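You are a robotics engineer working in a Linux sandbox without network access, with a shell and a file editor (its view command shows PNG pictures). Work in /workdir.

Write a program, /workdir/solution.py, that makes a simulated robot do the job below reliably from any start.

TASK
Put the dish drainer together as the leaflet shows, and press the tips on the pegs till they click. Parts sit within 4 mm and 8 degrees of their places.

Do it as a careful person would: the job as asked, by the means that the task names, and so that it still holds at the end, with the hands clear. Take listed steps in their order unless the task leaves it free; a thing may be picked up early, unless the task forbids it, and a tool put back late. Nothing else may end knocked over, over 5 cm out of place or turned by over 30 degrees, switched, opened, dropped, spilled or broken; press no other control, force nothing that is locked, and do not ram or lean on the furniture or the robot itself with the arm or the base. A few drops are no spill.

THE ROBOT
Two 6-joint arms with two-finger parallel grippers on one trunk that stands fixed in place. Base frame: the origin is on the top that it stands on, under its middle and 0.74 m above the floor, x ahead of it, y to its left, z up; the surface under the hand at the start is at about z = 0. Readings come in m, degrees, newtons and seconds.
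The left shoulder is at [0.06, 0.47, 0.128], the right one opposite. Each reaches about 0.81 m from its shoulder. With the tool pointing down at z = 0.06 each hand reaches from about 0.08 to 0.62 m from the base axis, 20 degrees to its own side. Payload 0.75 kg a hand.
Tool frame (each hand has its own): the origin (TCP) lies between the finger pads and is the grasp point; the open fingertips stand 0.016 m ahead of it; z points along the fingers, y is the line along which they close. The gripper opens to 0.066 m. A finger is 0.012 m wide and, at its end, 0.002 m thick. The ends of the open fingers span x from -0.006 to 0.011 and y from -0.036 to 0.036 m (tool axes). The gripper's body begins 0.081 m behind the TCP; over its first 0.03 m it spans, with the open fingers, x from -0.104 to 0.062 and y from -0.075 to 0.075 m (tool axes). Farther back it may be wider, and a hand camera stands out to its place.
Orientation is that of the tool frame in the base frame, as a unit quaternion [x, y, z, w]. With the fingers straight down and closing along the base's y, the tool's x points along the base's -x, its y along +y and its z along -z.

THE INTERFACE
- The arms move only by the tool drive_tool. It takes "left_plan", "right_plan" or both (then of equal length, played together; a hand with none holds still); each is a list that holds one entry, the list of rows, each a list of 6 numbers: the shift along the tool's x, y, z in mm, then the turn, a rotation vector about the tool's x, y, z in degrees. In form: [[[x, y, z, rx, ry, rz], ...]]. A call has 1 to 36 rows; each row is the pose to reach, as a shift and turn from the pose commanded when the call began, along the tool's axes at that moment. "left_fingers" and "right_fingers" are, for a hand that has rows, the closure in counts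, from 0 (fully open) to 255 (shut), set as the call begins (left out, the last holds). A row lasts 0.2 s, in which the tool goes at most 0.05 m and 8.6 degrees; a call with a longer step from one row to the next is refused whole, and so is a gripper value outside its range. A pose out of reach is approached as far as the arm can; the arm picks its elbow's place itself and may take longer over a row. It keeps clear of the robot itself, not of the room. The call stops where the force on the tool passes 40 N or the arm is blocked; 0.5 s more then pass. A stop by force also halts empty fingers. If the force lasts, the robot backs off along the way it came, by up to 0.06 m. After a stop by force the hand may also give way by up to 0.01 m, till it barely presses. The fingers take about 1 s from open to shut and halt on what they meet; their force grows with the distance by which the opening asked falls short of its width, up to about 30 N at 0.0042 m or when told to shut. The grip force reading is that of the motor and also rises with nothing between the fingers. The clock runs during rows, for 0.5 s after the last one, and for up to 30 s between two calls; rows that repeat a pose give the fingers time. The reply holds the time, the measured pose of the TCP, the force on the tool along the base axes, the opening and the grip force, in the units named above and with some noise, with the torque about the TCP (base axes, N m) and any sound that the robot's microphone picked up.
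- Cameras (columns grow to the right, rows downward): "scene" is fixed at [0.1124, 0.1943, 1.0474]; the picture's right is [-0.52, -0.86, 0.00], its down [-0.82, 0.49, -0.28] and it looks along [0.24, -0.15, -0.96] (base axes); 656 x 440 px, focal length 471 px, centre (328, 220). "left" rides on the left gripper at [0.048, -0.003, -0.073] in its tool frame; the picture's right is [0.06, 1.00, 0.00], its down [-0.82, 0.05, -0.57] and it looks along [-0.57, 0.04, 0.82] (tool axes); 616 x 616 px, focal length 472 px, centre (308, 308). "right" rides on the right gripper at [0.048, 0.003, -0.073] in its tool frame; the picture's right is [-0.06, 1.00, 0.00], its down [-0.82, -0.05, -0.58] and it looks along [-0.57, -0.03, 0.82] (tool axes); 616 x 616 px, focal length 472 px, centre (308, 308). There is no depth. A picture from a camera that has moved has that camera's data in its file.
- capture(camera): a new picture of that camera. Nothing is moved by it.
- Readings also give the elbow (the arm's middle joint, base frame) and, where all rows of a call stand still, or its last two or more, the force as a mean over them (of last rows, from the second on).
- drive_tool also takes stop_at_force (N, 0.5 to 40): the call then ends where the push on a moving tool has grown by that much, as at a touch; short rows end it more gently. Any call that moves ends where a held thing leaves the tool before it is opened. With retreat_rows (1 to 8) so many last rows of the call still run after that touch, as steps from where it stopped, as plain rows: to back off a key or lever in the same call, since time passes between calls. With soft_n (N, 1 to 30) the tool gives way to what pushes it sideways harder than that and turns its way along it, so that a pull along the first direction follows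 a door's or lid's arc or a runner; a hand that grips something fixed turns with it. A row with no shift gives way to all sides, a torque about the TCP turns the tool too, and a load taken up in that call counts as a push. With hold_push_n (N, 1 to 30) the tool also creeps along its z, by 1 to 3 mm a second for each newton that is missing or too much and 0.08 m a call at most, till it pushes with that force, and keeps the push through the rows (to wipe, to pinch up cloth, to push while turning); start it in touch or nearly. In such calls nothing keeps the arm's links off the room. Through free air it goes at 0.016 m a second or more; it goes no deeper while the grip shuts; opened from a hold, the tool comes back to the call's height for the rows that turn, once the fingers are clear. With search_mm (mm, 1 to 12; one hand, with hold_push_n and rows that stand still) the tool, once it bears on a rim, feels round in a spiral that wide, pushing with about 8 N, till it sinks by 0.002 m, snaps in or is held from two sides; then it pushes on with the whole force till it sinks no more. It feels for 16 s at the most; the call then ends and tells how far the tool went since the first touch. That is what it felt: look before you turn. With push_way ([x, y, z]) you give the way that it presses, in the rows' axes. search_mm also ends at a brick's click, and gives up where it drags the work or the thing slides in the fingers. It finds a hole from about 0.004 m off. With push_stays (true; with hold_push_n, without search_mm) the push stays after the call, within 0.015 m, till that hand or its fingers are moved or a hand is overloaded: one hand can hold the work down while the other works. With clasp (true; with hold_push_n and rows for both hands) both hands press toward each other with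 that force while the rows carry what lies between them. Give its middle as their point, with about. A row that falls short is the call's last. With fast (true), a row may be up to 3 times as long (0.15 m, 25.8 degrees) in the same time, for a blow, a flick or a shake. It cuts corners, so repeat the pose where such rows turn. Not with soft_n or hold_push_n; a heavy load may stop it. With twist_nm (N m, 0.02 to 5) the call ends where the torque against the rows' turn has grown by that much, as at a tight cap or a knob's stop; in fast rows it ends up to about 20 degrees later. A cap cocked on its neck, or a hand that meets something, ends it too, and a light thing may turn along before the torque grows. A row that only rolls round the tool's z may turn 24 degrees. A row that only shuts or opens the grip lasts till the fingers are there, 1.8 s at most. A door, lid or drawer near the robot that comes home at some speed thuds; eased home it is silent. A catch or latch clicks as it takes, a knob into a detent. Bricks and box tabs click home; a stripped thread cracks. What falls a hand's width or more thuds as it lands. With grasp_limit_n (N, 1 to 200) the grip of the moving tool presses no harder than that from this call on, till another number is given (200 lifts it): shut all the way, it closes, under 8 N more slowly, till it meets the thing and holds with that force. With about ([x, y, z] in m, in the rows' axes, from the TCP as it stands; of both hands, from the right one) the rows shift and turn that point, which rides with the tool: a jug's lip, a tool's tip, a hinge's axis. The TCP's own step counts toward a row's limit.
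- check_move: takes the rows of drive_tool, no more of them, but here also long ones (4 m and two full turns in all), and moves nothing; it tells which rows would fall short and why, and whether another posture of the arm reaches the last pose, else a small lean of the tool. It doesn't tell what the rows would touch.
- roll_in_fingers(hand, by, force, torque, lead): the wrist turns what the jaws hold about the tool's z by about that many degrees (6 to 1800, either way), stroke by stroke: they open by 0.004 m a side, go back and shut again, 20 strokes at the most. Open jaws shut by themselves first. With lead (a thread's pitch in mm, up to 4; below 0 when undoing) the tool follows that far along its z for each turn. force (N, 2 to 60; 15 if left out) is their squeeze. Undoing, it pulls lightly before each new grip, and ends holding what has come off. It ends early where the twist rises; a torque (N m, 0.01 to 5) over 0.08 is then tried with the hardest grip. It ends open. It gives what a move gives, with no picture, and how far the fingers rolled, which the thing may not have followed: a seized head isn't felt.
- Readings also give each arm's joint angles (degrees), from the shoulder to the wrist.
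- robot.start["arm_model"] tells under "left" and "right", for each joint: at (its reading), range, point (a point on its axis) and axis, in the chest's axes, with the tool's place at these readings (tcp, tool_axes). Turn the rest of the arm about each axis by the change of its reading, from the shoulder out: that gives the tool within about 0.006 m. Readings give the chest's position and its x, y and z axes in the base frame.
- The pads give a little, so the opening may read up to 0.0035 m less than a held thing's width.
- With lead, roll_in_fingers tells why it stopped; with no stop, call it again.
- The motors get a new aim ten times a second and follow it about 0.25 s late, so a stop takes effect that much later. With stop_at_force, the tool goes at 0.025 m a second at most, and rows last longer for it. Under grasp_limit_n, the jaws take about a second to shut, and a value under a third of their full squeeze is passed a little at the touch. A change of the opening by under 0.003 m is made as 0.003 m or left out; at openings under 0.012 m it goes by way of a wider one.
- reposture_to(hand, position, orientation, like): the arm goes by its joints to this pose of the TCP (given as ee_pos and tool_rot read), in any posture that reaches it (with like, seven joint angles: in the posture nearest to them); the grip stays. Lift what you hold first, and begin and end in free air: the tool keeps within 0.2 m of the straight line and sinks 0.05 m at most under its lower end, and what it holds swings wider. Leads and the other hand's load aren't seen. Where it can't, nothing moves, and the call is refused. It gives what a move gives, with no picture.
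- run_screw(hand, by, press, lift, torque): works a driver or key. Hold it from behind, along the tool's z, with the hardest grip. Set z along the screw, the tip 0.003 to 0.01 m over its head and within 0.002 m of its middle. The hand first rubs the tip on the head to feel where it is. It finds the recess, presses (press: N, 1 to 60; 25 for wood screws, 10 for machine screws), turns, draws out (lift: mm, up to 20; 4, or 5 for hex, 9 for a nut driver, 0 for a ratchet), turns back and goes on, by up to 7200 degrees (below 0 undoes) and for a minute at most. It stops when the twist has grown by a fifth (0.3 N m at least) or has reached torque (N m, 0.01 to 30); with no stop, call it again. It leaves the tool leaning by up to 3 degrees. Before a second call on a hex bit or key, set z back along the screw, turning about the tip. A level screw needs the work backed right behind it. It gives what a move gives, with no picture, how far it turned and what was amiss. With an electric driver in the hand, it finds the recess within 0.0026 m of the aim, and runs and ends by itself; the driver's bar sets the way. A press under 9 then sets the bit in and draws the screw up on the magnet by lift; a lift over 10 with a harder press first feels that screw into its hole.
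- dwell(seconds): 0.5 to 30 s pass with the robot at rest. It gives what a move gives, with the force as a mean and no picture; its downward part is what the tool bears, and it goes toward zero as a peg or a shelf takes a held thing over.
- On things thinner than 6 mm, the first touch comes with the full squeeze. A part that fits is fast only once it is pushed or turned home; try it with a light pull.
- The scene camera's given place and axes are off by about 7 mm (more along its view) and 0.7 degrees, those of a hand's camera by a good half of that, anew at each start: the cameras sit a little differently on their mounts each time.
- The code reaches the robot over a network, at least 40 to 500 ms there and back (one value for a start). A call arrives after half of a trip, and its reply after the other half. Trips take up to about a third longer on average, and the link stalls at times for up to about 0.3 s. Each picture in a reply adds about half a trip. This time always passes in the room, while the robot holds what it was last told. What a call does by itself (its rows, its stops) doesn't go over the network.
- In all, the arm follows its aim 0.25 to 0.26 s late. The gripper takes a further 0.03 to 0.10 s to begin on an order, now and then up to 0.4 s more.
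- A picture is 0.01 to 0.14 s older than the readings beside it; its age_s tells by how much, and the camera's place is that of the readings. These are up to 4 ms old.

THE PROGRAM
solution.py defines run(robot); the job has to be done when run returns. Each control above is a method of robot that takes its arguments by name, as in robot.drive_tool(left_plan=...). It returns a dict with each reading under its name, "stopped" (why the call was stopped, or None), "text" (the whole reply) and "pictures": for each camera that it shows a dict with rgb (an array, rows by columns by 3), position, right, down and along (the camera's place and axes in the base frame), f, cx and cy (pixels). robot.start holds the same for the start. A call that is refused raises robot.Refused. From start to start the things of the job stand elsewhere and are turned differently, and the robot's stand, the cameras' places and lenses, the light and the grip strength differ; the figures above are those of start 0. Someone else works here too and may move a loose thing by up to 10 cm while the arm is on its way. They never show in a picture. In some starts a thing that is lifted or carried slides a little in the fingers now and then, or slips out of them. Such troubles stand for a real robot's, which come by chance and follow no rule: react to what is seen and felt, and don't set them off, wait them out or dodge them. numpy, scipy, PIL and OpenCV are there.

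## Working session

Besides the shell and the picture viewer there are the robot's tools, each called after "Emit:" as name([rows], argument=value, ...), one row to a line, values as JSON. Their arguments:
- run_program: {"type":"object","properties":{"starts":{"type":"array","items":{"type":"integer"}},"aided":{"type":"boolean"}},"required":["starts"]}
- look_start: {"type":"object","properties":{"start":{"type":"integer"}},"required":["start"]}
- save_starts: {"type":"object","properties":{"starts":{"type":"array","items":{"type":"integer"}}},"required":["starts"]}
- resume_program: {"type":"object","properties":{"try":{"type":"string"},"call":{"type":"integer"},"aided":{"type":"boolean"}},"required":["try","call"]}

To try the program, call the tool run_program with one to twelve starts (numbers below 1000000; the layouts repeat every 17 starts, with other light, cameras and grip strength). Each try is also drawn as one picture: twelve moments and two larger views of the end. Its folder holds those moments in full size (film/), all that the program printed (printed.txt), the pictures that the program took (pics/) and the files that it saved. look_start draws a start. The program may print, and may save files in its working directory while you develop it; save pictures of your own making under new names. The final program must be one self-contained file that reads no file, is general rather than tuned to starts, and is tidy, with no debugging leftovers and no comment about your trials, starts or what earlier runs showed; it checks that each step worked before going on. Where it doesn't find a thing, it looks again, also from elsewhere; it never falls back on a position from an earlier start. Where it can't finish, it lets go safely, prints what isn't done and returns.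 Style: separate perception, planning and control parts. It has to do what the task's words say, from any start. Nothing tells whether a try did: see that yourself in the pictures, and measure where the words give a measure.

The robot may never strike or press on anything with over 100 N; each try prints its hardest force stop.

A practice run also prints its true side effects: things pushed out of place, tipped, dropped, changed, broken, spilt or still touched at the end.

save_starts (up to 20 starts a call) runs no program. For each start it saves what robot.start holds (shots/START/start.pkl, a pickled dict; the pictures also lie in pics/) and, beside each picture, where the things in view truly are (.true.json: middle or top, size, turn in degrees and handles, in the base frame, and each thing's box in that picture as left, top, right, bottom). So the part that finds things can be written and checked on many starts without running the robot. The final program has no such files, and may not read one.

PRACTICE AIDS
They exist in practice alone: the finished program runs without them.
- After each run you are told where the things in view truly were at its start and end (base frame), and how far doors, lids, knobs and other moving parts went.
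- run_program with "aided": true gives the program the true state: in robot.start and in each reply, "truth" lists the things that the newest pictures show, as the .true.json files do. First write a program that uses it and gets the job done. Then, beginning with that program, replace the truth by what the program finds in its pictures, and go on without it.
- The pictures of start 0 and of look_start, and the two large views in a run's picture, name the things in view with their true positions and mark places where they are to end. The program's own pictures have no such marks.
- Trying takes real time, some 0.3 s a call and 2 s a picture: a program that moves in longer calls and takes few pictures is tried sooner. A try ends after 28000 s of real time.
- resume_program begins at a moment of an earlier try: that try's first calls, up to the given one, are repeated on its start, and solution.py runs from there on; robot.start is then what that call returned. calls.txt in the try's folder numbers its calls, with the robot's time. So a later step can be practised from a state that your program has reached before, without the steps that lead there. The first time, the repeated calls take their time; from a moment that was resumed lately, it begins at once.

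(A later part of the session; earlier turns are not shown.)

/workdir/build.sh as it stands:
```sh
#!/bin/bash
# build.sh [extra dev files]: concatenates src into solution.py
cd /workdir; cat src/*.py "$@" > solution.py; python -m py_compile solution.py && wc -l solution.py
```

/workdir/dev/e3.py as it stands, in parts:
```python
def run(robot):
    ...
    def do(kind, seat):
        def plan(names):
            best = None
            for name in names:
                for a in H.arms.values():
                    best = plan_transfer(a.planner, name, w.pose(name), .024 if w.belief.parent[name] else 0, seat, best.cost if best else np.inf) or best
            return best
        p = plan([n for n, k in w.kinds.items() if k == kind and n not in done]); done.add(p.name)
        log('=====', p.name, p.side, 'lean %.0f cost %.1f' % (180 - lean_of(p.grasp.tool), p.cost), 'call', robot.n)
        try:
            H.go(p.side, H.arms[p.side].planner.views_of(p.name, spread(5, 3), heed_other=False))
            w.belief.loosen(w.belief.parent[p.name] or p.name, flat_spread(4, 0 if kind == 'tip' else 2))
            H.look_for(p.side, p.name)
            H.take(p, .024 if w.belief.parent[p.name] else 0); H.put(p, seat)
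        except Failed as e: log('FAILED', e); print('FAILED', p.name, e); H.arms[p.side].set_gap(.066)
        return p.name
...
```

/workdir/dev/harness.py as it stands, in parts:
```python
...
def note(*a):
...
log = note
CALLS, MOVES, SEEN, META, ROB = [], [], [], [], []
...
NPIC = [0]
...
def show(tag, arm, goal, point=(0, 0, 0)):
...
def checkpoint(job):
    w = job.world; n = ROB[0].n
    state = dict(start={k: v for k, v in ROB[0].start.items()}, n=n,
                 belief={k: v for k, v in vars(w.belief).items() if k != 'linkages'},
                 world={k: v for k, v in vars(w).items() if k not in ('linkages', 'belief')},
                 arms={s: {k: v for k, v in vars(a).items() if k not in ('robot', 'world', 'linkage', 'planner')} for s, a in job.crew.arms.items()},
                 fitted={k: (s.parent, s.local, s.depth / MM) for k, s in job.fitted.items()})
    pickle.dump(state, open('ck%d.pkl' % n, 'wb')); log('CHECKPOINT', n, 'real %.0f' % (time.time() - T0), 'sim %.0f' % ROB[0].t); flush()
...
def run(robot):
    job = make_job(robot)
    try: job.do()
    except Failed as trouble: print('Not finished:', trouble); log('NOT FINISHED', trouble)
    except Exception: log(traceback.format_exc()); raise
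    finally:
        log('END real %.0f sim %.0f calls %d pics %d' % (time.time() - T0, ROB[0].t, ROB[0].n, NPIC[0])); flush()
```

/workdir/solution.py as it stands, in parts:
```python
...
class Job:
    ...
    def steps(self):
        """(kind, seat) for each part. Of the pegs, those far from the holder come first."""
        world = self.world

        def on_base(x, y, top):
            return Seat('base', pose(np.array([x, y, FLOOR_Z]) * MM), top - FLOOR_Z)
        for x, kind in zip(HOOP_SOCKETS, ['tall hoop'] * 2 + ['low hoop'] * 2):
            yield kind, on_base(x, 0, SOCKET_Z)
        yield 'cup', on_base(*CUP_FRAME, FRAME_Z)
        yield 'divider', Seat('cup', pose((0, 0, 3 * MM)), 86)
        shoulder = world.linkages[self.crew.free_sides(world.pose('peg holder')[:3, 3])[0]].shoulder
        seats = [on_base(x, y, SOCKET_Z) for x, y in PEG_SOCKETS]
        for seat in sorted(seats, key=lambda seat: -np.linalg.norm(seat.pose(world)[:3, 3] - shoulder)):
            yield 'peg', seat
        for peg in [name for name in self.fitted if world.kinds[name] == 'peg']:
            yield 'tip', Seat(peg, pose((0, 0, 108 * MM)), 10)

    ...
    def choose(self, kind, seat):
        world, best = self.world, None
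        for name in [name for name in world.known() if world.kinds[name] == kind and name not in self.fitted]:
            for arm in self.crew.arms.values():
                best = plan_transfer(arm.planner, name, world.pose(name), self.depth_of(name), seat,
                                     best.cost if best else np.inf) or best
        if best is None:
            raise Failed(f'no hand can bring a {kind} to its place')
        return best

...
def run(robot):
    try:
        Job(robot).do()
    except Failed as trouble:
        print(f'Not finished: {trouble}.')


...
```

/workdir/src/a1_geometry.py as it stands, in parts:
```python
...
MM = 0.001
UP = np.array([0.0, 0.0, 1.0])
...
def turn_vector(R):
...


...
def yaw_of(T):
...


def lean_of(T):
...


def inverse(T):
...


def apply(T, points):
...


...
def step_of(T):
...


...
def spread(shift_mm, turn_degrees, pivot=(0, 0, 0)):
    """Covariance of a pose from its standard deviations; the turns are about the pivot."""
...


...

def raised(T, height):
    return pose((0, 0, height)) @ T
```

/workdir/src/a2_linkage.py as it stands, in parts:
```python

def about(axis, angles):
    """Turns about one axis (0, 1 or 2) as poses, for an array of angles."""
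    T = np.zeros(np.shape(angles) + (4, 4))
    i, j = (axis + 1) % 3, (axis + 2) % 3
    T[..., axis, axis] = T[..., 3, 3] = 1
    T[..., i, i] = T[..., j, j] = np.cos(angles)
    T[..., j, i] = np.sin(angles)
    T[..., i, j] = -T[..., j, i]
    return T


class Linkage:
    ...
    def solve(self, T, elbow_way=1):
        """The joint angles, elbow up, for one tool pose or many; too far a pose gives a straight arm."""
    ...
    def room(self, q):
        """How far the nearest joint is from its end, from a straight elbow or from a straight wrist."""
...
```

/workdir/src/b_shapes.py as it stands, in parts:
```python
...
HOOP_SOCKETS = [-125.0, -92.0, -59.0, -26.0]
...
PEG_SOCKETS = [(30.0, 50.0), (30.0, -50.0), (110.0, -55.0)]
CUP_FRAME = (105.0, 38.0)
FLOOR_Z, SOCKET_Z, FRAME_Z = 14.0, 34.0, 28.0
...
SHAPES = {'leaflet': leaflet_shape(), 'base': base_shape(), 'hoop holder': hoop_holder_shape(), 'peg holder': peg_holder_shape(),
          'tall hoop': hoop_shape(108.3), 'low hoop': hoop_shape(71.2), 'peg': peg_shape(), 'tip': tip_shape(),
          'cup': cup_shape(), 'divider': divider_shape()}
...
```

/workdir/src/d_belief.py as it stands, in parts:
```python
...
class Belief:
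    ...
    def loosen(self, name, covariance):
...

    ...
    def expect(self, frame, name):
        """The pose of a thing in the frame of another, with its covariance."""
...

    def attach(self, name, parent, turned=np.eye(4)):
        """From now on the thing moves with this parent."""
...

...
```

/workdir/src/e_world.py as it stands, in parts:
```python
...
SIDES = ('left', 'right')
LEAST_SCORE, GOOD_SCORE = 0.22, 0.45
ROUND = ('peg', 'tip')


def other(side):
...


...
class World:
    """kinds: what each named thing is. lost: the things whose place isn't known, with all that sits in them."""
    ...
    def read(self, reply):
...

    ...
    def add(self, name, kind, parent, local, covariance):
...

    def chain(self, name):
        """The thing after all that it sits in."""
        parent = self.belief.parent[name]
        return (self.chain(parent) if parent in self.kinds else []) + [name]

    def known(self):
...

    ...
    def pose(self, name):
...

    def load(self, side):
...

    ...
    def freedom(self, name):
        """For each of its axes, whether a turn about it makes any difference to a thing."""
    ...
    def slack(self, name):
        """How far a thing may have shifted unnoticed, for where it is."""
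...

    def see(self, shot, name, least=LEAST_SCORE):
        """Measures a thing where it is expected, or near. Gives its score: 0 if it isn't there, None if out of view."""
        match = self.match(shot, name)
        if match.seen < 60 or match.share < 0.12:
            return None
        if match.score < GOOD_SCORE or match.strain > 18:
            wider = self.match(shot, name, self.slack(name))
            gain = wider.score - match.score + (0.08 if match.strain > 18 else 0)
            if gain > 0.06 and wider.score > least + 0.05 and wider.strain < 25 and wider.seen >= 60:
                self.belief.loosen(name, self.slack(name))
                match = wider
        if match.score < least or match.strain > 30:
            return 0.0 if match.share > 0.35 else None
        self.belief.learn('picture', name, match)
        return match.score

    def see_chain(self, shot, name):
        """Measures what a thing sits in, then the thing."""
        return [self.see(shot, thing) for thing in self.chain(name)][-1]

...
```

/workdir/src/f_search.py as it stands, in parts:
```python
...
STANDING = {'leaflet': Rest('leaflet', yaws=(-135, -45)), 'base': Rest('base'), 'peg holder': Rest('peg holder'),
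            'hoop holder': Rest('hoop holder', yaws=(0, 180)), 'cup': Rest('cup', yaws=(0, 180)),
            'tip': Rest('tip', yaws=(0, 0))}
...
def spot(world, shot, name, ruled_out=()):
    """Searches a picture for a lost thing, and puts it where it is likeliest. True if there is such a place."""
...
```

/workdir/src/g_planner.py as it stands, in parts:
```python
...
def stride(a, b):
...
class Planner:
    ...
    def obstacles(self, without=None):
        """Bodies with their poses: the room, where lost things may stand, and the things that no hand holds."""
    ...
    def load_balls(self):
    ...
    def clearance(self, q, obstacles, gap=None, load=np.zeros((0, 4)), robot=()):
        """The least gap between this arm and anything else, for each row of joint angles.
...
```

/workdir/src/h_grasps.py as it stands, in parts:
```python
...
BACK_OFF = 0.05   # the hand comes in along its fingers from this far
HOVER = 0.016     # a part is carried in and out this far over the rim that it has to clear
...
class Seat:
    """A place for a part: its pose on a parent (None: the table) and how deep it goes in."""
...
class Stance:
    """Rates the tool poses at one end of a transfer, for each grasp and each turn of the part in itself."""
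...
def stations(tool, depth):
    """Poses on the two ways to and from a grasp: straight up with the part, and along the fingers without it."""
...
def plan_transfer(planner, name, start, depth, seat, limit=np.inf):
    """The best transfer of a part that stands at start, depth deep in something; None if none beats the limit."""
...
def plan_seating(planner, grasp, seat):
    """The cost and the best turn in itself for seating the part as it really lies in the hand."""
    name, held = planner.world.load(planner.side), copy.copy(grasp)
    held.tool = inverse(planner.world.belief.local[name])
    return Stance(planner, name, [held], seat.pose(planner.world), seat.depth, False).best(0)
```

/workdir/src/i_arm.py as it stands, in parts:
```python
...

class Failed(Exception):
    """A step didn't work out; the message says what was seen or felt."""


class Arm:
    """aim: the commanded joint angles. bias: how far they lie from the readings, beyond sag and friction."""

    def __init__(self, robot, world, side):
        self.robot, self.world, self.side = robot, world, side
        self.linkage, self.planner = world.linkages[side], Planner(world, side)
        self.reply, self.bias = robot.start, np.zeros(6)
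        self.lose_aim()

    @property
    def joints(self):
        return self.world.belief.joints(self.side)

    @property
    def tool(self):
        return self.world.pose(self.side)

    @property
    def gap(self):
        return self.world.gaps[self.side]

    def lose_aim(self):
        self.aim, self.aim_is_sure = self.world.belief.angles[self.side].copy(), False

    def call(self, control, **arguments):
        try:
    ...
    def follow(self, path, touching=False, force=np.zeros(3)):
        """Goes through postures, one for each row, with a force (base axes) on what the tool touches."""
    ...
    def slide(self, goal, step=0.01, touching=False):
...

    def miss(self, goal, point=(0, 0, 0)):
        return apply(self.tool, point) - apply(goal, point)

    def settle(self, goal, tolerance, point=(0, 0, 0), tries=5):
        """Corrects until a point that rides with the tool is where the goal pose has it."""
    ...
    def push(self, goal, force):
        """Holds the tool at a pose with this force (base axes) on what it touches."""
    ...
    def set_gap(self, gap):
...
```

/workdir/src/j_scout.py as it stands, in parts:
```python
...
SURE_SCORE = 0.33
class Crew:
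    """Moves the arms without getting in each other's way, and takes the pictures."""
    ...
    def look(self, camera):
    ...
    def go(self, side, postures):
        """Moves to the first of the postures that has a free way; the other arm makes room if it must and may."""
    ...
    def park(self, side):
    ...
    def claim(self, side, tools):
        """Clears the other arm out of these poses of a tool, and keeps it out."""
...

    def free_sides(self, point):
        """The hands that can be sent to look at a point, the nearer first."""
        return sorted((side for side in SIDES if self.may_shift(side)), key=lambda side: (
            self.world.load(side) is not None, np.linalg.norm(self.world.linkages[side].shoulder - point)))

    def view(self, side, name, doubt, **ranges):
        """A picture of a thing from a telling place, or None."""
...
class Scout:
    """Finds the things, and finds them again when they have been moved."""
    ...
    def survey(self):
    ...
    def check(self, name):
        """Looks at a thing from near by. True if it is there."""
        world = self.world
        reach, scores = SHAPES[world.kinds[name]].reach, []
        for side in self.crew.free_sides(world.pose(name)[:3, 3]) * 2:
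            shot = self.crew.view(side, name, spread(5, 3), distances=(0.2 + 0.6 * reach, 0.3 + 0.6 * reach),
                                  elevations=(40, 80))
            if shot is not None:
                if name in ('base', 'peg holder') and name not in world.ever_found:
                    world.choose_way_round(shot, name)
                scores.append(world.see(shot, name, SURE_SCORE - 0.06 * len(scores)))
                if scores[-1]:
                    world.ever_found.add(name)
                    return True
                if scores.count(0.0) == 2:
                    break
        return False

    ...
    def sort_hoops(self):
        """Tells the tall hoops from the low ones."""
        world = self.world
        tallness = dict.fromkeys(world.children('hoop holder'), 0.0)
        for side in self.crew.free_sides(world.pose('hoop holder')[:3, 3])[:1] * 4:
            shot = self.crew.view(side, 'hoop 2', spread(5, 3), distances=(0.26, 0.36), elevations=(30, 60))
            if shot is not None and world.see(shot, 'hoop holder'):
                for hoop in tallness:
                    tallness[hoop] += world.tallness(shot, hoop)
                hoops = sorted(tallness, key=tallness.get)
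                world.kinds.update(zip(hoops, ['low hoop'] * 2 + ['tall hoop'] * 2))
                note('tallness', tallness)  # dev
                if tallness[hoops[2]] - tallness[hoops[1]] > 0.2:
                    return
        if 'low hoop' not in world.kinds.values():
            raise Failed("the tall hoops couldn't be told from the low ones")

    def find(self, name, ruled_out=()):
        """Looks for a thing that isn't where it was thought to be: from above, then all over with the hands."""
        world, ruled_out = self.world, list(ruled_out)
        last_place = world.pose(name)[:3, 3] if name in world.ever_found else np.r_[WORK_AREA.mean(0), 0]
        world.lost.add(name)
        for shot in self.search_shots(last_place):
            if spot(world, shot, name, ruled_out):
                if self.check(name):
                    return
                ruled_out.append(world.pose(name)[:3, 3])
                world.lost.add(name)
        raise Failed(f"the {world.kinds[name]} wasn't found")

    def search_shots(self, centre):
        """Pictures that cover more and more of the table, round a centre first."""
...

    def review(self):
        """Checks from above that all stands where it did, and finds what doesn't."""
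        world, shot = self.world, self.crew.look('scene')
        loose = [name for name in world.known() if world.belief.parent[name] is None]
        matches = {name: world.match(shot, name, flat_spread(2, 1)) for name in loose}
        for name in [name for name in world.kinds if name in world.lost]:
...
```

```bash
cd /workdir; mkdir -p old/c4a; cp src/*.py old/c4a/
cat > src/k_handle.py <<'EOF'


# ======================================================================================
# Control 3: taking a part, and fitting it into its seat.
# ======================================================================================

class Missing(Failed):
    """A thing isn't where it was thought to be."""

    def __init__(self, name):
        super().__init__(f"the {name} isn't where it was")
        self.name = name


class Errand:
    """One part's way through one hand."""

    def __init__(self, crew, plan):
        self.crew, self.world, self.belief = crew, crew.world, crew.world.belief
        self.name, self.grasp, self.turned, self.seat = plan.name, plan.grasp, plan.turned, plan.seat
        self.side, self.arm, self.kind = plan.side, crew.arms[plan.side], crew.world.kinds[plan.name]
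        self.setbacks = 0

    @property
    def is_loaded(self):
        return self.world.load(self.side) == self.name

    def check_grip(self):
        if self.arm.gap < EMPTY_GAP:
            raise Failed(f'the {self.name} has left the fingers')

    def withdraw(self):
        """After a setback: finds out whether the part is still held, and gets clear of what is near."""
        arm, was_loaded = self.arm, self.is_loaded
        self.setbacks += 1
        arm.call(arm.robot.dwell, seconds=1.5)
        if was_loaded and arm.gap < EMPTY_GAP:
            self.world.lose(self.name)
        if self.is_loaded:
            arm.retreat(lambda share: raised(arm.tool, share * (self.seat.depth + HOVER)))
        else:
            if not was_loaded and arm.gap < self.grasp.ajar:
                arm.set_gap(self.grasp.ajar)
            arm.retreat(lambda share: arm.tool @ pose((0, 0, -share * BACK_OFF)))

    # Taking

    def grasp_pose(self, back=0.0):
        return self.world.pose(self.name) @ self.turned @ self.grasp.tool @ pose((0, 0, -back))

    def take(self):
        arm, world, name, depth = self.arm, self.world, self.name, self.world.depth(self.name)
        planned = self.grasp_pose()
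        self.crew.claim(self.side, stations(planned, depth)[::3])
        arm.set_gap(self.grasp.wide)
        if not self.crew.go(self.side, [arm.linkage.solve(self.grasp_pose(BACK_OFF))]):
            raise Failed(f'there is no free way to the {name}')
        root = world.chain(name)[0]
        self.belief.loosen(root, world.slack(root) / 4)
        if not world.see_chain(self.crew.look(self.side), name):
            raise Missing(name)
        if not is_near(self.grasp_pose(), planned, 0.015, 10):
            raise Failed(f'the {name} has been shifted')
        self.reach()
        arm.set_gap(0)
        show('closed', arm, self.grasp_pose())  # dev
        if not max(EMPTY_GAP, self.grasp.width - 7 * MM) < arm.gap < self.grasp.width + 6 * MM:
            raise Missing(name)
        self.belief.attach(name, self.side)
        self.belief.loosen(name, spread(1.2, 2 * world.freedom(name), apply(self.turned, self.grasp.point)))
        arm.slide(raised(arm.tool, depth + HOVER), 0.008)
        self.check_grip()
        world.see(self.crew.look(self.side), name)

    def reach(self):
        arm = self.arm
        arm.slide(self.grasp_pose(0.028), 0.012)
        arm.settle(self.grasp_pose(0.028), 0.002)
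        arm.slide(self.grasp_pose(), 0.008)
        show('at', arm, self.grasp_pose())  # dev
        if np.linalg.norm(arm.miss(self.grasp_pose())) > 0.007:
            raise Failed(f'the fingers met something on their way to the {self.name}')
        arm.settle(self.grasp_pose(), 0.0015, tries=2)

    # Fitting

    def over_seat(self, height, aside=(0, 0)):
        """The tool's pose that has the part's foot this high over its seat."""
        return pose((*aside, height)) @ self.seat.pose(self.world) @ self.turned @ inverse(self.belief.local[self.name])

    @property
    def foot(self):
        return self.belief.local[self.name][:3, 3]

    @property
    def height(self):
        return self.arm.miss(self.over_seat(0), self.foot)[2]

    def put(self):
        self.carry()
        if self.kind == 'tip' and self.seat.parent:
            self.snap_on()
        else:
            if self.seat.parent:
                self.enter()
            self.lower()
        self.release()

    def carry(self):
        """Brings the part over its seat, and measures it there. It may have slid on the way."""
        for _ in range(4):
            cost, turned = plan_seating(self.arm.planner, self.grasp, self.seat)
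            if not np.isfinite(cost):
                raise Failed(f"the {self.name} can't be seated as it lies in the fingers")
            self.turned = turned
            hover = self.over_seat(self.seat.depth + HOVER)
            self.crew.claim(self.side, stations(self.over_seat(0), self.seat.depth)[::3])
            if not self.crew.go(self.side, [self.arm.linkage.solve(hover)]):
                raise Failed(f'there is no free way for the {self.name}')
            if self.measure(camera_moves=True):
                return
        raise Failed(f'the {self.name} keeps sliding in the fingers')

    def measure(self, camera_moves):
        """Measures the part against its seat: with its own hand's camera, and with the other's from the side.

        True if the tool can seat it much as planned."""
        self.check_grip()
        world, watcher, planned = self.world, other(self.side), self.over_seat(0)
        scores = {name: [] for name in world.chain(self.seat.parent) + [self.name]}
        for name in scores:
            self.belief.loosen(name, world.slack(name) / (9 if name == self.name else 16))
        for camera in (self.side, watcher):
            if camera == watcher and camera_moves:
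                doubt = self.belief.expect(self.seat.parent, self.name)[1]
                shot = self.crew.view(watcher, self.name, doubt, elevations=(20, 55))
            else:
                shot = self.crew.look(camera)
            for name in scores if shot is not None else ():
                scores[name].append(world.see(shot, name))
        note('  rel sd', np.sqrt(np.diag(self.belief.expect(self.seat.parent, self.name)[1]))[:3] * 1000, scores)  # dev
        self.check_grip()
        for name, seen in scores.items():
            if self.seat.parent and not any(seen) and (0.0 in seen or name == self.name):
                raise Missing(name)
        return is_near(self.over_seat(0), planned, 0.012, 7)

    def line_up(self, attempt, tolerance):
        """Hovers just over the seat's mouth. Every other time that it missed, it measures anew."""
        if attempt and attempt % 2 == 0:
            self.arm.slide(self.over_seat(self.seat.depth + HOVER), 0.006)
            if not self.measure(camera_moves=attempt % 4 == 0):
                self.carry()
        hover = self.over_seat(self.seat.depth + 0.003)
        self.arm.slide(hover, 0.004)
        self.arm.settle(hover, tolerance, self.foot)
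        self.check_grip()
        show('over', self.arm, self.over_seat(self.seat.depth), self.foot)  # dev

    def enter(self):
        """Lowers the part lightly until it is felt to be in its seat's mouth."""
        rim = self.seat.depth
        for attempt in range(6):
            self.line_up(attempt, 0.0009)
            self.arm.slide(self.over_seat(rim - 0.007), 0.0025, touching=True)
            show('tap', self.arm, self.over_seat(rim), self.foot)  # dev
            for radius in (0.0015, 0.003):
                if self.height > rim - 0.0038:
                    self.wiggle(rim - 0.007, radius)
            if self.height < rim - 0.0038:
                return
        raise Failed(f"the {self.name} doesn't go into its seat")

    def wiggle(self, height, radius):
        ring = [radius * np.array([np.cos(a), np.sin(a)]) for a in np.linspace(0, 2 * np.pi, 8)]
        tools = [self.over_seat(height, aside) for aside in ring + [(0, 0)]]
        self.arm.follow(list(self.arm.linkage.solve(np.array(tools))), touching=True)
        show('wiggle', self.arm, self.over_seat(0), self.foot)  # dev

    def lower(self):
        """Goes on down in short steps, as far as the part follows."""
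        while self.height > 0.0015:
            before = self.height
            target = max(before - 0.02, -0.003)
            self.arm.slide(self.over_seat(target), 0.005, touching=True)
            show('down', self.arm, self.over_seat(0), self.foot)  # dev
            if self.seat.parent and self.height > max(target + 0.005, 0.002):
                self.wiggle(max(self.height - 0.008, -0.004), 0.0015)
            if self.height > before - 0.001:
                break
        if self.seat.parent and self.height > 0.005:
            raise Failed(f'the {self.name} sticks on its way into its seat')

    def snap_on(self):
        """Sets a tip on its stud and presses it home."""
        for attempt in range(12):
            self.line_up(attempt, 0.0006)
            self.arm.slide(self.over_seat(self.seat.depth - 0.002), 0.0017, touching=True)
            show('tap', self.arm, self.over_seat(self.seat.depth), self.foot)  # dev
            for _ in range(3):
                if self.press():
                    return
                if not -0.006 < self.height < self.seat.depth - 0.003:
                    break
                self.measure(camera_moves=False)
        raise Failed(f"the {self.name} doesn't click home")

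    def press(self):
        """Pushes straight down, harder and harder while the tip goes on. True at the click."""
        arm, drift, clicked = self.arm, np.zeros(2), False
        for force in range(4, 44, 4):
            arm.push(self.over_seat(self.height, -drift), -force * UP)
            show('press %d' % force, arm, self.over_seat(0), self.foot)  # dev
            miss, clicked = arm.miss(self.over_seat(0), self.foot), arm.heard('snap', 'click')
            on_rim = force >= 12 and miss[2] > self.seat.depth - 0.003
            if clicked or on_rim or miss[2] < -0.006 or np.linalg.norm(miss[:2]) > 0.007 or arm.force > 34:
                break
            drift += 0.5 * miss[:2]
        arm.follow([arm.joints], touching=True)
        show('eased', arm, self.over_seat(0), self.foot)  # dev
        return clicked or arm.heard('snap', 'click')

    def release(self):
        arm, seat, name = self.arm, self.seat, self.name
        self.check_grip()
        arm.set_gap(self.grasp.ajar)
        show('open', arm, self.over_seat(0), self.foot)  # dev
        self.world.add(name, self.kind, seat.parent, seat.local @ self.turned, self.world.play(name, seat.parent))
        arm.slide(arm.tool @ pose((0, 0, -BACK_OFF)))
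EOF
cat > src/l_job.py <<'EOF'


# ======================================================================================
# The job: the leaflet's steps in their order, each checked before the next.
# ======================================================================================

class Job:
    """fitted: the seat of each part that is in. errand: the part under way, if any."""

    def __init__(self, robot):
        self.world = World(robot)
        self.crew = Crew(robot, self.world)
        self.scout = Scout(self.crew)
        self.fitted, self.errand = {}, None

    def steps(self):
        """(kind, seat) for each part. Of the pegs, those far from the holder come first."""
        world = self.world

        def on_base(x, y, top):
            return Seat('base', pose(np.array([x, y, FLOOR_Z]) * MM), top - FLOOR_Z)
        for x, kind in zip(HOOP_SOCKETS, ['tall hoop'] * 2 + ['low hoop'] * 2):
            yield kind, on_base(x, 0, SOCKET_Z)
        yield 'cup', on_base(*CUP_FRAME, FRAME_Z)
        yield 'divider', Seat('cup', pose((0, 0, 3 * MM)), 86)
        shoulder = world.linkages[self.crew.free_sides(world.pose('peg holder')[:3, 3])[0]].shoulder
        seats = [on_base(x, y, SOCKET_Z) for x, y in PEG_SOCKETS]
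        for seat in sorted(seats, key=lambda seat: -np.linalg.norm(seat.pose(world)[:3, 3] - shoulder)):
            yield 'peg', seat
        for peg in [name for name in self.fitted if world.kinds[name] == 'peg']:
            yield 'tip', Seat(peg, pose((0, 0, 108 * MM)), 10)

    def choose(self, kind, seat):
        world, best = self.world, None
        for name in [name for name in world.known() if world.kinds[name] == kind and name not in self.fitted]:
            for arm in self.crew.arms.values():
                best = plan_transfer(arm.planner, name, world.pose(name), world.depth(name), seat,
                                     best.cost if best else np.inf) or best
        if best is None:
            raise Failed(f'no hand can bring a {kind} to its place')
        return best

    def fit(self, kind, seat):
        trouble = None
        for _ in range(8):
            try:
                if trouble:
                    self.recover(trouble)
                if self.errand is None:
                    self.scout.review()
                    plan = self.choose(kind, seat)
                    note('=====', plan.name, plan.side, 'lean %.0f cost %.1f' % (180 - lean_of(plan.grasp.tool), plan.cost))  # dev
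                    self.errand = Errand(self.crew, plan)
                    self.errand.take()
                self.errand.put()
                done, self.errand, trouble = self.errand, None, None
                self.crew.drop_claims()
                if done.seat is seat and self.scout.inspect(done.name, seat):
                    self.fitted[done.name] = seat
                    return
            except Failed as failure:
                trouble = failure
                print(f'Setback: {trouble}.')
                note('SETBACK', ROB[0].n, trouble)  # dev
        raise Failed(f"a {kind} couldn't be fitted")

    def recover(self, trouble):
        """Gets the hand clear, and what is known up to date."""
        errand = self.errand
        if errand:
            errand.withdraw()
            self.errand = errand if errand.is_loaded else None
        self.crew.drop_claims()
        checkpoint(self)  # dev
        if isinstance(trouble, Missing):
            self.scout.trace(trouble.name)

    def do(self):
        if not self.world.ever_found:  # dev
            self.scout.survey()
        for number, (kind, seat) in enumerate(self.steps()):
            if number >= len(self.fitted):  # dev
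                checkpoint(self)  # dev
                self.fit(kind, seat)
        for side in SIDES:
            self.crew.park(side)


def run(robot):
    try:
        Job(robot).do()
    except Failed as trouble:
        print(f'Not finished: {trouble}.')
EOF
python - <<'EOF'
def sub(p,a,b):
    s=open(p).read(); assert s.count(a)==1,(p,a,s.count(a)); open(p,'w').write(s.replace(a,b))
sub('src/a1_geometry.py','''def about(axis, angles):''','''def is_near(A, B, distance, degrees):
    return (np.linalg.norm(A[:3, 3] - B[:3, 3]) < distance
            and np.linalg.norm(turn_vector(inverse(A) @ B)) < np.radians(degrees))


def about(axis, angles):''')
sub('src/e_world.py','''ROUND = ('peg', 'tip')
''','''ROUND = ('peg', 'tip')
DEPTHS = {'hoop holder': 24, 'peg holder': 24, 'base': 20, 'cup': 86, 'peg': 10}  # mm that a part sits in each
''')
sub('src/e_world.py','''        parent = self.belief.parent[name]
        return (self.chain(parent) if parent in self.kinds else []) + [name]
''','''        return self.chain(self.belief.parent[name]) + [name] if name in self.kinds else []

    def depth(self, name):
        return DEPTHS.get(self.kinds.get(self.belief.parent[name]), 0) * MM

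    def lose(self, name):
        self.belief.attach(name, None)
        self.lost.add(name)
        self.ever_found.add(name)
''')
sub('src/e_world.py','''    def see(self, shot''','''    def play(self, name, parent):
        """How far a part that was just let go may be from its seat."""
        if parent is None:
            return spread(3, 4 * self.freedom(name))
        return spread((0.8, 0.8, 0.5) if name in ('cup', 'divider') else 0.4, 1.8 * self.freedom(name), (0, 0, 0.01))

    def misfit(self, name, local):
        """How far a part is from a pose on its parent: its middle in m, and in degrees."""
        T, middle = inverse(local) @ self.belief.local[name], SHAPES[self.kinds[name]].middle
        twist = 0 if self.kinds[name] in ROUND else abs((yaw_of(T) + 90) % 180 - 90)
        return np.linalg.norm(apply(T, middle) - middle), np.hypot(lean_of(T), twist)

    def see(self, shot''')
sub('src/i_arm.py','''class Failed(Exception):''','''EMPTY_GAP = 1.2 * MM


class Failed(Exception):''')
sub('src/i_arm.py','''

EMPTY_GAP''','''EMPTY_GAP''')
sub('src/i_arm.py','''    def lose_aim(self):''','''    @property
    def force(self):
        return np.linalg.norm(self.reply[f'{self.side}_force'])

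    def heard(self, *sounds):
        return any(sound in line for sound in sounds for line in self.reply['text'].split('\\n') if 'heard' in line)

    def lose_aim(self):''')
sub('src/i_arm.py','''    def miss(self''','''    def retreat(self, pose_at):
        """Goes along a straight way, given by its poses from 0 to 1, as far as the nearest free air."""
        q = self.linkage.solve(np.array([pose_at(share) for share in np.linspace(0, 1.5, 10)]))
        q = q[:max(1, np.argmin(np.r_[self.linkage.room(q) > 0, False]))]
        gaps = self.planner.clearance(q, self.planner.obstacles(), None, self.planner.load_balls())
        best = np.argmax(np.minimum(gaps, 0.014))
        if best:
            self.slide(self.linkage.tool(q[best]), 0.008, touching=True)

    def miss(self''')
sub('src/h_grasps.py','''    return Stance(planner, name, [held], seat.pose(planner.world), seat.depth, False).best(0)''',
'''    stance = Stance(planner, name, [held], seat.pose(planner.world), seat.depth, False)
    stance.bound += stride(planner.world.belief.joints(planner.side), stance.q[:, :, 3])
    return stance.best(0)''')
sub('src/j_scout.py','''    def free_sides(self''','''    def drop_claims(self):
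        self.world.claims = {side: [] for side in SIDES}

    def free_sides(self''')
sub('src/j_scout.py','''    def review(self):''','''    def trace(self, name):
        """Looks for a thing that wasn't seen where it should be, and first for what it should sit in."""
        world = self.world
        for thing in world.chain(name):
            world.belief.loosen(thing, world.slack(thing))
            if thing in world.lost or self.check(thing):
                continue
            if world.belief.parent[thing] not in SIDES:
                world.lose(thing)
                self.find(thing)

    def inspect(self, name, seat):
        """Whether a part that was let go sits in its seat."""
        world = self.world
        seen = [world.see_chain(self.crew.look(side), name) for side in SIDES]
        for _ in range(3):
            shift, angle = world.misfit(name, seat.local)
            note('final', name, seen, '%.1f mm %.1f deg' % (shift * 1000, angle), step_of(inverse(seat.local) @ world.belief.local[name])[:3] * 1000)  # dev
            if any(score and score > SURE_SCORE for score in seen) and shift < 0.0035 and angle < 6:
                return True
            world.belief.loosen(name, world.slack(name))
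            if not self.check(name):
                raise Missing(name)
            seen = [1.0]
        return False

    def review(self):''')
sub('src/j_scout.py','''                scores.append(world.see(shot, name, SURE_SCORE - 0.06 * len(scores)))''','''                scores.append(world.see_chain(shot, name, SURE_SCORE - 0.06 * len(scores)))''')
sub('src/e_world.py','''    def see_chain(self, shot, name):
        """Measures what a thing sits in, then the thing."""
        return [self.see(shot, thing) for thing in self.chain(name)][-1]''','''    def see_chain(self, shot, name, least=LEAST_SCORE):
        """Measures what a thing sits in, then the thing."""
        return [self.see(shot, thing, least) for thing in self.chain(name)][-1]''')
sub('src/j_scout.py','''        for shot in self.search_shots(last_place):
            if spot(''','''        for shot in self.search_shots(last_place):
            if world.kinds[name] not in STANDING:  # dev
                note('LOOKING for', name, last_place)  # dev
                if NPIC[0] > getattr(self, 'first', 1e9) + 6: break  # dev
                self.first = getattr(self, 'first', NPIC[0])  # dev
                continue  # dev
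            if spot(''')
sub('dev/harness.py','''    state = dict(start''','''    if job.errand: return
    state = dict(start''')
EOF
sed -n 1,14p src/i_arm.py; ./build.sh dev/harness.py
```

```text
# ======================================================================================
# Control 1: one arm. Postures are true joint angles; offsets, sag and friction are made up for here.
# ======================================================================================

FRICTION = np.radians([0.28, 0.6, 0.43, 0.12, 0.13, 0.25])  # how far each joint trails its aim
STIFFNESS = np.array([80.0, 265.0, 270.0, 35.0, 70.0, 15.0])  # N m for each radian
# How far each joint sags under the upper arm, the forearm and the hand when these stand out level.
SAG = np.radians([[0, 0, 0], [0.9, 0.55, 0], [0, 0.63, 0.1], [0, 0, 0.6], [0, 0, 0.3], [0, 0, 0]])


class Failed(Exception):
    """A step didn't work out; the message says what was seen or felt."""
2126 solution.py
Traceback (most recent call last):
  File "<stdin>", line 3, in <module>
  File "<stdin>", line 2, in sub
AssertionError: ('src/a1_geometry.py', 'def about(axis, angles):', 0)
```

```bash
cd /workdir; cat > dev/ed.py <<'EOF'
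import glob
def sub(p,a,b):
    p=glob.glob(f'/workdir/src/{p}*')[0] if '/' not in p else '/workdir/'+p
    s=open(p).read()
    if s.count(a)!=1: print('!!! NO UNIQUE MATCH',p,s.count(a),a[:70]); return
    open(p,'w').write(s.replace(a,b))
EOF
cd dev; python - <<'EOF'
from ed import sub
sub('a1','''def raised(T, height):''','''def is_near(A, B, distance, degrees):
    return (np.linalg.norm(A[:3, 3] - B[:3, 3]) < distance
            and np.linalg.norm(turn_vector(inverse(A) @ B)) < np.radians(degrees))


def raised(T, height):''')
sub('e_','''ROUND = ('peg', 'tip')
''','''ROUND = ('peg', 'tip')
DEPTHS = {'hoop holder': 24, 'peg holder': 24, 'base': 20, 'cup': 86, 'peg': 10}  # mm that a part sits in each
''')
sub('e_','''        parent = self.belief.parent[name]
        return (self.chain(parent) if parent in self.kinds else []) + [name]
''','''        return self.chain(self.belief.parent[name]) + [name] if name in self.kinds else []

    def depth(self, name):
        return DEPTHS.get(self.kinds.get(self.belief.parent[name]), 0) * MM

    def lose(self, name):
        self.belief.attach(name, None)
        self.lost.add(name)
        self.ever_found.add(name)
''')
sub('e_','''    def see(self, shot''','''    def play(self, name, parent):
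        """How far a part that was just let go may be from its seat."""
        if parent is None:
            return spread(3, 4 * self.freedom(name))
        return spread((0.8, 0.8, 0.5) if name in ('cup', 'divider') else 0.4, 1.8 * self.freedom(name), (0, 0, 0.01))

    def misfit(self, name, local):
        """How far a part is from a pose on its parent: its middle in m, and in degrees."""
        T, middle = inverse(local) @ self.belief.local[name], SHAPES[self.kinds[name]].middle
        twist = 0 if self.kinds[name] in ROUND else abs((yaw_of(T) + 90) % 180 - 90)
        return np.linalg.norm(apply(T, middle) - middle), np.hypot(lean_of(T), twist)

    def see(self, shot''')
sub('i_','''[0, 0, 0.3], [0, 0, 0]])
''','''[0, 0, 0.3], [0, 0, 0]])
EMPTY_GAP = 1.2 * MM
''')
sub('i_','''    def lose_aim(self):''','''    @property
    def force(self):
        return np.linalg.norm(self.reply[f'{self.side}_force'])

    def heard(self, *sounds):
        return any(sound in line for sound in sounds for line in self.reply['text'].split('\\n') if 'heard' in line)

    def lose_aim(self):''')
sub('i_','''    def miss(self''','''    def retreat(self, pose_at):
        """Goes along a straight way, given by its poses from 0 to 1, as far as the nearest free air."""
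        q = self.linkage.solve(np.array([pose_at(share) for share in np.linspace(0, 1.5, 10)]))
        q = q[:max(1, np.argmin(np.r_[self.linkage.room(q) > 0, False]))]
        gaps = self.planner.clearance(q, self.planner.obstacles(), None, self.planner.load_balls())
        best = np.argmax(np.minimum(gaps, 0.014))
        if best:
            self.slide(self.linkage.tool(q[best]), 0.008, touching=True)

    def miss(self''')
sub('h_','''    return Stance(planner, name, [held], seat.pose(planner.world), seat.depth, False).best(0)''',
'''    stance = Stance(planner, name, [held], seat.pose(planner.world), seat.depth, False)
    stance.bound += stride(planner.world.belief.joints(planner.side), stance.q[:, :, 3])
    return stance.best(0)''')
sub('j_','''    def free_sides(self''','''    def drop_claims(self):
        self.world.claims = {side: [] for side in SIDES}

    def free_sides(self''')
sub('j_','''    def review(self):''','''    def trace(self, name):
        """Looks for a thing that wasn't seen where it should be, and first for what it should sit in."""
        world = self.world
        for thing in world.chain(name):
            world.belief.loosen(thing, world.slack(thing))
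            if thing in world.lost or self.check(thing):
                continue
            if world.belief.parent[thing] not in SIDES:
                world.lose(thing)
                self.find(thing)

    def inspect(self, name, seat):
        """Whether a part that was let go sits in its seat."""
        world = self.world
        seen = [world.see_chain(self.crew.look(side), name) for side in SIDES]
        for _ in range(3):
            shift, angle = world.misfit(name, seat.local)
            note('final', name, seen, '%.1f mm %.1f deg' % (shift * 1000, angle), step_of(inverse(seat.local) @ world.belief.local[name])[:3] * 1000)  # dev
            if any(score and score > SURE_SCORE for score in seen) and shift < 0.0035 and angle < 6:
                return True
            world.belief.loosen(name, world.slack(name))
            if not self.check(name):
                raise Missing(name)
            seen = [1.0]
        return False

    def review(self):''')
sub('j_','''                scores.append(world.see(shot, name, SURE_SCORE - 0.06 * len(scores)))''','''                scores.append(world.see_chain(shot, name, SURE_SCORE - 0.06 * len(scores)))''')
sub('e_','''    def see_chain(self, shot, name):
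        """Measures what a thing sits in, then the thing."""
        return [self.see(shot, thing) for thing in self.chain(name)][-1]''','''    def see_chain(self, shot, name, least=LEAST_SCORE):
        """Measures what a thing sits in, then the thing."""
        return [self.see(shot, thing, least) for thing in self.chain(name)][-1]''')
sub('j_','''        for shot in self.search_shots(last_place):
            if spot(''','''        first = NPIC[0]  # dev
        for shot in self.search_shots(last_place):
            if world.kinds[name] not in STANDING:  # dev
                note('LOOKING for', name, last_place)  # dev
                if NPIC[0] > first + 5: raise SystemExit  # dev
                continue  # dev
            if spot(''')
sub('dev/harness.py','''    state = dict(start''','''    if job.errand: return
    state = dict(start''')
sub('dev/harness.py','''    except Exception: log''','''    except SystemExit: log('EXIT')
    except Exception: log''')
EOF
cd ..; ./build.sh dev/harness.py; echo /workdir/runs/013_start1/ck321.pkl > dev/resume.txt; grep -n "ever_found\|lost" src/e_world.py | head
```

```text
2206 solution.py
31:    """kinds: what each named thing is. lost: the things whose place isn't known, with all that sits in them."""
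53:        self.lost, self.ever_found = set(self.kinds), set()
86:        self.lost.add(name)
87:        self.ever_found.add(name)
90:        return [name for name in self.kinds if self.lost.isdisjoint(self.chain(name))]
```

Emit:
resume_program(try="013_start1", call=321)

```text
start 1: the program ran to its end; ended at 827 s after 137 calls; force stops 0; side effects: dr tip0 is still touched; picture: runs/015_start1/film.png
truly, at the start (base frame, m): drainer base middle [0.241, 0.068, 0.017], turned 162.0 degrees; tall plate hoop middle [0.453, 0.335, 0.072], turned -89.0 degrees; tall plate hoop middle [0.455, 0.255, 0.072], turned -89.0 degrees; low plate hoop middle [0.452, 0.375, 0.054], turned -89.0 degrees; low plate hoop middle [0.454, 0.295, 0.054], turned -89.0 degrees; glass peg middle [0.487, -0.121, 0.077], turned -91.0 degrees; glass peg middle [0.486, -0.166, 0.077], turned -91.0 degrees; glass peg middle [0.485, -0.211, 0.077], turned -91.0 degrees; cutlery cup middle [0.261, -0.344, 0.045], turned 122.0 degrees; cup divider middle [0.484, -0.26, 0.074], turned -91.0 degrees; peg tip middle [0.262, -0.472, 0.011], turned 91.0 degrees; peg tip middle [0.41, -0.11, 0.011], turned -75.0 degrees; peg tip middle [0.426, -0.423, 0.011], turned -1.0 degrees; peg holder middle [0.485, -0.196, 0.021], turned -91.0 degrees; drainer leaflet middle [0.648, 0.141, 0.133], turned -84.0 degrees; hoop holder middle [0.453, 0.315, 0.021], turned -89.0 degrees
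truly, at the end (base frame, m): drainer base middle [0.241, 0.068, 0.017], turned 162.0 degrees; tall plate hoop middle [0.36, 0.028, 0.068], turned 161.0 degrees; tall plate hoop middle [0.329, 0.039, 0.068], turned 162.0 degrees; low plate hoop middle [0.297, 0.049, 0.05], turned 162.0 degrees; low plate hoop middle [0.267, 0.059, 0.05], turned 162.0 degrees; glass peg middle [0.197, 0.03, 0.073], turned -63.0 degrees; glass peg middle [0.412, -0.465, 0.335], turned 61.0 degrees; glass peg middle [0.154, 0.154, 0.073], turned -34.0 degrees; cutlery cup middle [0.13, 0.066, 0.059], turned 162.0 degrees; cup divider middle [0.13, 0.065, 0.074], turned -18.0 degrees; peg tip middle [0.379, -0.465, 0.39], turned 97.0 degrees; peg tip middle [0.154, 0.154, 0.133], turned -4.0 degrees; peg tip middle [0.426, -0.423, 0.011], turned -1.0 degrees; hoop holder middle [0.449, 0.317, 0.021], turned -87.0 degrees; carbon cartridge middle [0.4, -0.745, 0.056], turned -90.0 degrees
Setback: the peg 2 isn't where it was.
```

```bash
cd /workdir; cat > dev/lg.sh <<'EOF'
#!/bin/bash
# lg.sh RUN [regex]: compact view of a run's log
grep -E "${2:-^(=====|SETBACK|final|NOT|END|EXIT|LOOK|Trace|   call|   REF)}" /workdir/runs/$1*/log.txt -h | sed -E 's/ t[0-9]+ miss//; s/ gap 0.0/ g/; s/([0-9]\.[0-9]{2})[0-9]{3,}/\1/g; s/np.float64//g; s/  +/ /g; s/\[ /[/g; s/ \]/]/g' | cut -c1-${3:-170}
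EOF
chmod +x dev/lg.sh; dev/lg.sh 015 '^(=====|SETBACK|final|NOT|END|EXIT|LOOK|Trace|   call|  over|  tap|  press|  eased|  open|  rel)'
```

```text
===== tip 3 right lean 30 cost 3.1
 rel sd [2.11 0.66 2.03] {'base': [None, 0.53], 'peg 3': [0.66, 0.56], 'tip 3': [0.50, 0.41]}
 over c344 [0.3 -0.4 1.32] [-0.4 0. -0.1] F [0.0, 5.8, -1.4] g19
 tap c345 [-1.38 0.37 -2.77] [-0.1 0.4 0.2] F [2.9, 17.3, 2.3] g19
 press 4 c346 [-0.63 -1.05 5.64] [-0.5 0. 0.3] F [-0.3, -3.3, 2.4] g19
 press 8 c347 [-0.33 -1.16 3.04] [-0.5 0. 0.3] F [1.1, 5.9, 9.9] g19
 press 12 c348 [-0.42 -0.87 1.74] [-0.5 0. 0.3] F [-2.0, -7.6, 10.6] g19
 call 349 drive_tool None ['heard: snap']
 press 16 c349 [-0.19 -1.42 -2.93] [-0.9 -0. 0.3] F [-1.1, -4.1, 13.4] g191
 eased c350 [0.09 -1.61 -2.63] [-0.9 -0. 0.2] F [-2.3, -6.0, -3.6] g19
 open c351 [-0.01 -1.91 -2.53] [-0.9 -0. 0.2] F [-0.1, -6.4, -2.8] g281
final tip 3 [0.79, 0.76] 0.7 mm 0.6 deg [0.1 -0.27 -0.66]
===== tip 1 right lean 20 cost 3.1
 rel sd [1.69 1.03 0.86] {'base': [0.65, 0.52], 'peg 2': [0.84, 0.61], 'tip 1': [0.43, 0.56]}
 over c377 [-0.59 0.13 6.64] [0.3 0.2 -0.1] F [-0.5, -5.5, -4.4] g19
 tap c378 [0.11 1.19 -1.35] [0.1 0. 0.] F [4.5, 15.8, 3.6] g19
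 press 4 c379 [-0.84 -0.35 6.68] [-0.4 0.3 -0.] F [0.2, 2.3, 4.5] g19
 press 8 c380 [-1.68 1.01 6.36] [-0.1 0.4 0.2] F [-2.9, -9.1, 6.9] g19
 press 12 c381 [-1.81 -1.17 1.2] [-0.7 0.4 0.3] F [0.8, 5.9, 14.6] g19
 press 16 c382 [-1.97 0.22 -1.53] [-0.3 0.6 0.4] F [1.4, 8.0, 19.8] g19
 press 20 c383 [-1.87 0.32 -1.73] [-0.3 0.6 0.5] F [-2.5, -10.2, 17.9] g19
 press 24 c384 [-1.32 0.14 -2.03] [-0.2 0.5 0.4] F [2.5, 10.8, 28.9] g189
 press 28 c385 [2.91 -0.74 -2.83] [-0.2 0.6 0.1] F [3.2, 10.1, 30.5] g189
 press 32 c386 [2.37 -2.84 -6.2] [-0.8 0.8 -0.1] F [1.3, 1.8, 30.1] g194
 eased c387 [-1.18 -1.74 -16.33] [-1.9 1.4 -0.] F [-1.0, -3.1, -5.6] g144
 over c393 [1.16 -0.23 2.26] [0. -0.4 0.2] F [4.4, 21.4, 3.5] g143
 tap c394 [-0.61 0.64 -2.15] [0.2 0.1 0.3] F [0.6, 6.9, 1.9] g143
 press 4 c395 [-1.97 -0.15 4.87] [-0.2 0.4 0.3] F [1.0, 2.5, 2.6] g143
 press 8 c396 [-3.05 -2.39 -7.05] [-1.6 0.8 0.4] F [-1.0, -2.3, 1.8] g143
 eased c397 [-3.17 -2.47 -2.85] [-1.5 0.9 0.2] F [-3.1, -14.3, -4.2] g143
 rel sd [1.8 0.89 1.58] {'base': [0.70, 0.51], 'peg 2': [0.48, 0.50], 'tip 1': [0.34, 0.0]}
 press 4 c400 [-4.18 -14.64 -6.17] [0.3 0.3 0.1] F [-0.6, -3.6, 3.9] g143
 eased c401 [-4.38 -13.8 -6.24] [0.5 0.4 0.3] F [0.9, 1.6, -1.2] g143
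 rel sd [0.23 0.37 1.39] {'base': [0.66, 0.50], 'peg 2': [0.51, 0.0], 'tip 1': [0.32, 0.0]}
 over c410 [-4.82 -18.48 -12.82] [-0.9 0.2 0.2] F [3.8, 11.4, -0.1] g143
 tap c411 [-3.86 -16.25 -2.1] [1.2 -0.3 -0.3] F [4.6, 19.3, 2.0] g143
 press 4 c412 [-5.59 -19.96 -1.31] [-0.8 0.4 -0.5] F [-3.2, -12.0, -2.6] g143
 eased c413 [-4.71 -19.66 9.32] [-0. 0.2 -0.7] F [-1.3, -7.2, -0.6] g143
 over c419 [-8.83 -33.91 -11.34] [-0. 0.2 0.1] F [4.7, 20.3, 2.9] g143
 tap c421 [-11.01 -42.22 -17.92] [0.3 0.2 -0.3] F [0.9, 4.5, -1.7] g143
 press 4 c422 [-11.53 -40.6 -17.07] [-0.3 0.5 -0.1] F [-2.5, -12.9, -1.6] g143
 eased c423 [-5.05 -17.5 8.65] [0.8 0.2 -0.5] F [-2.8, -14.7, -2.9] g143
 rel sd [0.28 0.41 1.87] {'base': [0.65, 0.54], 'peg 2': [0.36, 0.0], 'tip 1': [0.33, 0.0]}
 rel sd [1.67 1.71 1.89] {'base': [0.66, 0.46], 'peg 2': [None, 0.0], 'tip 1': [0.32, 0.0]}
SETBACK 435 the peg 2 isn't where it was
LOOKING for peg 2 [0.23 0.12 0.01]
LOOKING for peg 2 [0.23 0.12 0.01]
LOOKING for peg 2 [0.23 0.12 0.01]
LOOKING for peg 2 [0.23 0.12 0.01]
LOOKING for peg 2 [0.23 0.12 0.01]
LOOKING for peg 2 [0.23 0.12 0.01]
EXIT
END real 432 sim 827 calls 458 pics 29
```

```bash
cd /workdir; dev/lg.sh 015 'pic (1[0-7]|[2-9]) [lr].* (tip|peg) |closed|  at|=====' ; cd dev; python see.py 015 3 4 5 11 12 13 14 15 -c tip -w 300 -cols 4
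```

```text
===== tip 3 right lean 30 cost 3.1
 pic 2 right tip score 0.79 seen 342 share 1.00 strain 3.5 [-1.8 1.66 -1.22] [-0.01 0.06 0.01]
 at c328 [0.63 0.79 0.44] [0.1 -0.2 0.2] F [-4.5, -6.3, 1.4] g381
 closed c329 [0.93 0.88 0.65] [0.2 -0.2 -0.] F [-3.9, -5.5, 1.3] g17
 pic 3 right tip score 0.53 seen 238 share 0.57 strain 2.2 [0.4 1.48 -0.99] [1.53 0.89 -0.]
 pic 4 right peg score 0.67 seen 573 share 0.62 strain 3.3 [-0.59 1.29 0.88] [-0.95 0.8 -0.22]
 pic 4 right tip score 0.51 seen 243 share 0.58 strain 0.4 [0.42 0.16 -0.33] [0.74 0.23 0.]
 pic 5 left peg score 0.56 seen 305 share 0.90 strain 1.5 [-0.3 -0.18 0.2] [0.17 0. 0.]
 pic 5 left tip score 0.31 seen 157 share 0.94 strain 0.9 [0.28 -0.03 -0.35] [0.33 0.06 0.01]
 pic 5 left tip score 0.42 seen 152 share 0.90 strain 0.2 [-0.04 -1.43 -0.93] [-2.26 0.27 0.03]
 pic 6 left peg score 0.77 seen 158 share 0.46 strain 0.5 [-0.16 0.25 -0.05] [0.11 0.05 -0.]
 pic 6 left tip score 0.80 seen 160 share 1.00 strain 1.4 [0.14 0.07 -0.37] [-0.52 1.1 -0.]
 pic 7 right peg score 0.80 seen 277 share 0.32 strain 0.1 [0.1 -0.09 0.01] [-0.05 0. -0.01]
 pic 7 right tip score 0.77 seen 337 share 1.00 strain 6.0 [-0.94 -0.23 -1.02] [0.25 -0.48 -0.]
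===== tip 1 right lean 20 cost 3.1
 pic 9 right tip score 0.84 seen 391 share 1.00 strain 0.3 [-0.31 -1. -0.25] [-0.01 -0. 0.]
 at c361 [-1.98 0.5 -0.07] [-0.1 0.1 0.] F [0.8, -0.1, 4.0] g38
 closed c363 [0.11 0.28 0.3] [-0. -0.1 -0.1] F [-5.2, 0.4, 1.1] g17
 pic 10 right tip score 0.49 seen 248 share 0.50 strain 2.7 [-0.1 0.26 -1.89] [1.58 0.1 -0.]
 pic 11 right peg score 0.85 seen 63 share 0.16 strain 4.4 [-0.85 -0.16 1.03] [-0.05 -1.01 0.]
 pic 11 right tip score 0.43 seen 256 share 0.51 strain 0.9 [-0.06 -0.19 1.09] [-0.06 -0.34 -0.]
 pic 11 right tip score 0.43 seen 256 share 0.51 strain 0.4 [-0.17 0.43 1.58] [1.8 -0.51 -0.]
 pic 12 left peg score 0.62 seen 510 share 0.87 strain 2.4 [-0.04 -0.28 0.05] [-0.93 0.18 -0.]
 pic 12 left tip score 0.36 seen 232 share 0.92 strain 7.1 [0.22 -0.38 -1.52] [-0.74 0.36 -0.]
 pic 12 left tip score 0.57 seen 201 share 0.81 strain 1.9 [2.72 0.29 -2.71] [-3.02 -0.71 -0.01]
 pic 13 right peg score 0.42 seen 136 share 0.29 strain 4.8 [0.52 -0.72 0.05] [-0.33 -0.77 0.]
 pic 13 right peg score 0.48 seen 136 share 0.29 strain 0.9 [0.89 -0.99 0.05] [-0.45 -1.1 0.]
 pic 13 right tip score 0.35 seen 184 share 0.39 strain 3.6 [-1.81 -1.13 0.97] [0.57 3.78 -0.01]
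 pic 13 right tip score 0.30 seen 168 share 0.40 strain 1.1 [-1.85 -1.64 -0.58] [-0.73 5.61 0.03]
 pic 14 left peg score 0.32 seen 342 share 0.56 strain 5.6 [0.25 0.11 -0.07] [0.38 -0.62 0.04]
 pic 14 left peg score 0.51 seen 425 share 0.72 strain 5.4 [0.96 1.33 2.3] [-0.7 -4.51 -0.01]
 pic 14 left tip score 0.00 seen 167 share 0.76 strain 0.0 [-0. 0. 0.] [-0. -0. 0.]
 pic 14 left tip score 0.07 seen 185 share 0.82 strain 1.2 [1.28 -3.94 0.07] [-5.1 -2.33 0.03]
 pic 15 right peg score 0.51 seen 342 share 1.00 strain 11.7 [1.6 -0.82 -2.5] [-1.3 1.15 -0.]
 pic 15 right tip score 0.33 seen 152 share 0.39 strain 0.1 [0.37 0.03 0.24] [-0.09 -0.15 -0.]
 pic 15 right tip score 0.35 seen 160 share 0.44 strain 0.0 [0.39 0.36 0.43] [0.83 -0.14 -0.]
 pic 16 left peg score 0.16 seen 506 share 0.89 strain 0.7 [-0.13 -0.18 -0.26] [-0.04 0.02 0.02]
 pic 16 left peg score 0.17 seen 504 share 0.88 strain 0.0 [-0.18 0.08 -0.23] [0.18 -0.12 -0.]
 pic 16 left tip score 0.00 seen 204 share 0.92 strain 0.0 [-0. 0. 0.02] [-0.03 -0.03 0.]
 pic 16 left tip score 0.04 seen 197 share 0.83 strain 2.4 [0.37 1.47 4.53] [2.03 2.41 0.]
 pic 17 right peg score 0.10 seen 573 share 1.00 strain 4.7 [-0.71 0.2 0.4] [1.08 1.08 0.]
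 pic 17 right peg score 0.37 seen 347 share 1.00 strain 6.9 [0.84 -0.76 -1.53] [2.5 5.58 -0.01]
 pic 17 right tip score 0.34 seen 152 share 0.39 strain 0.1 [-0.17 -0.21 0.23] [-0.13 0.23 0.]
 pic 17 right tip score 0.35 seen 176 share 0.42 strain 0.3 [-0.06 0.09 -1.12] [-1.23 1.69 -0.01]
```

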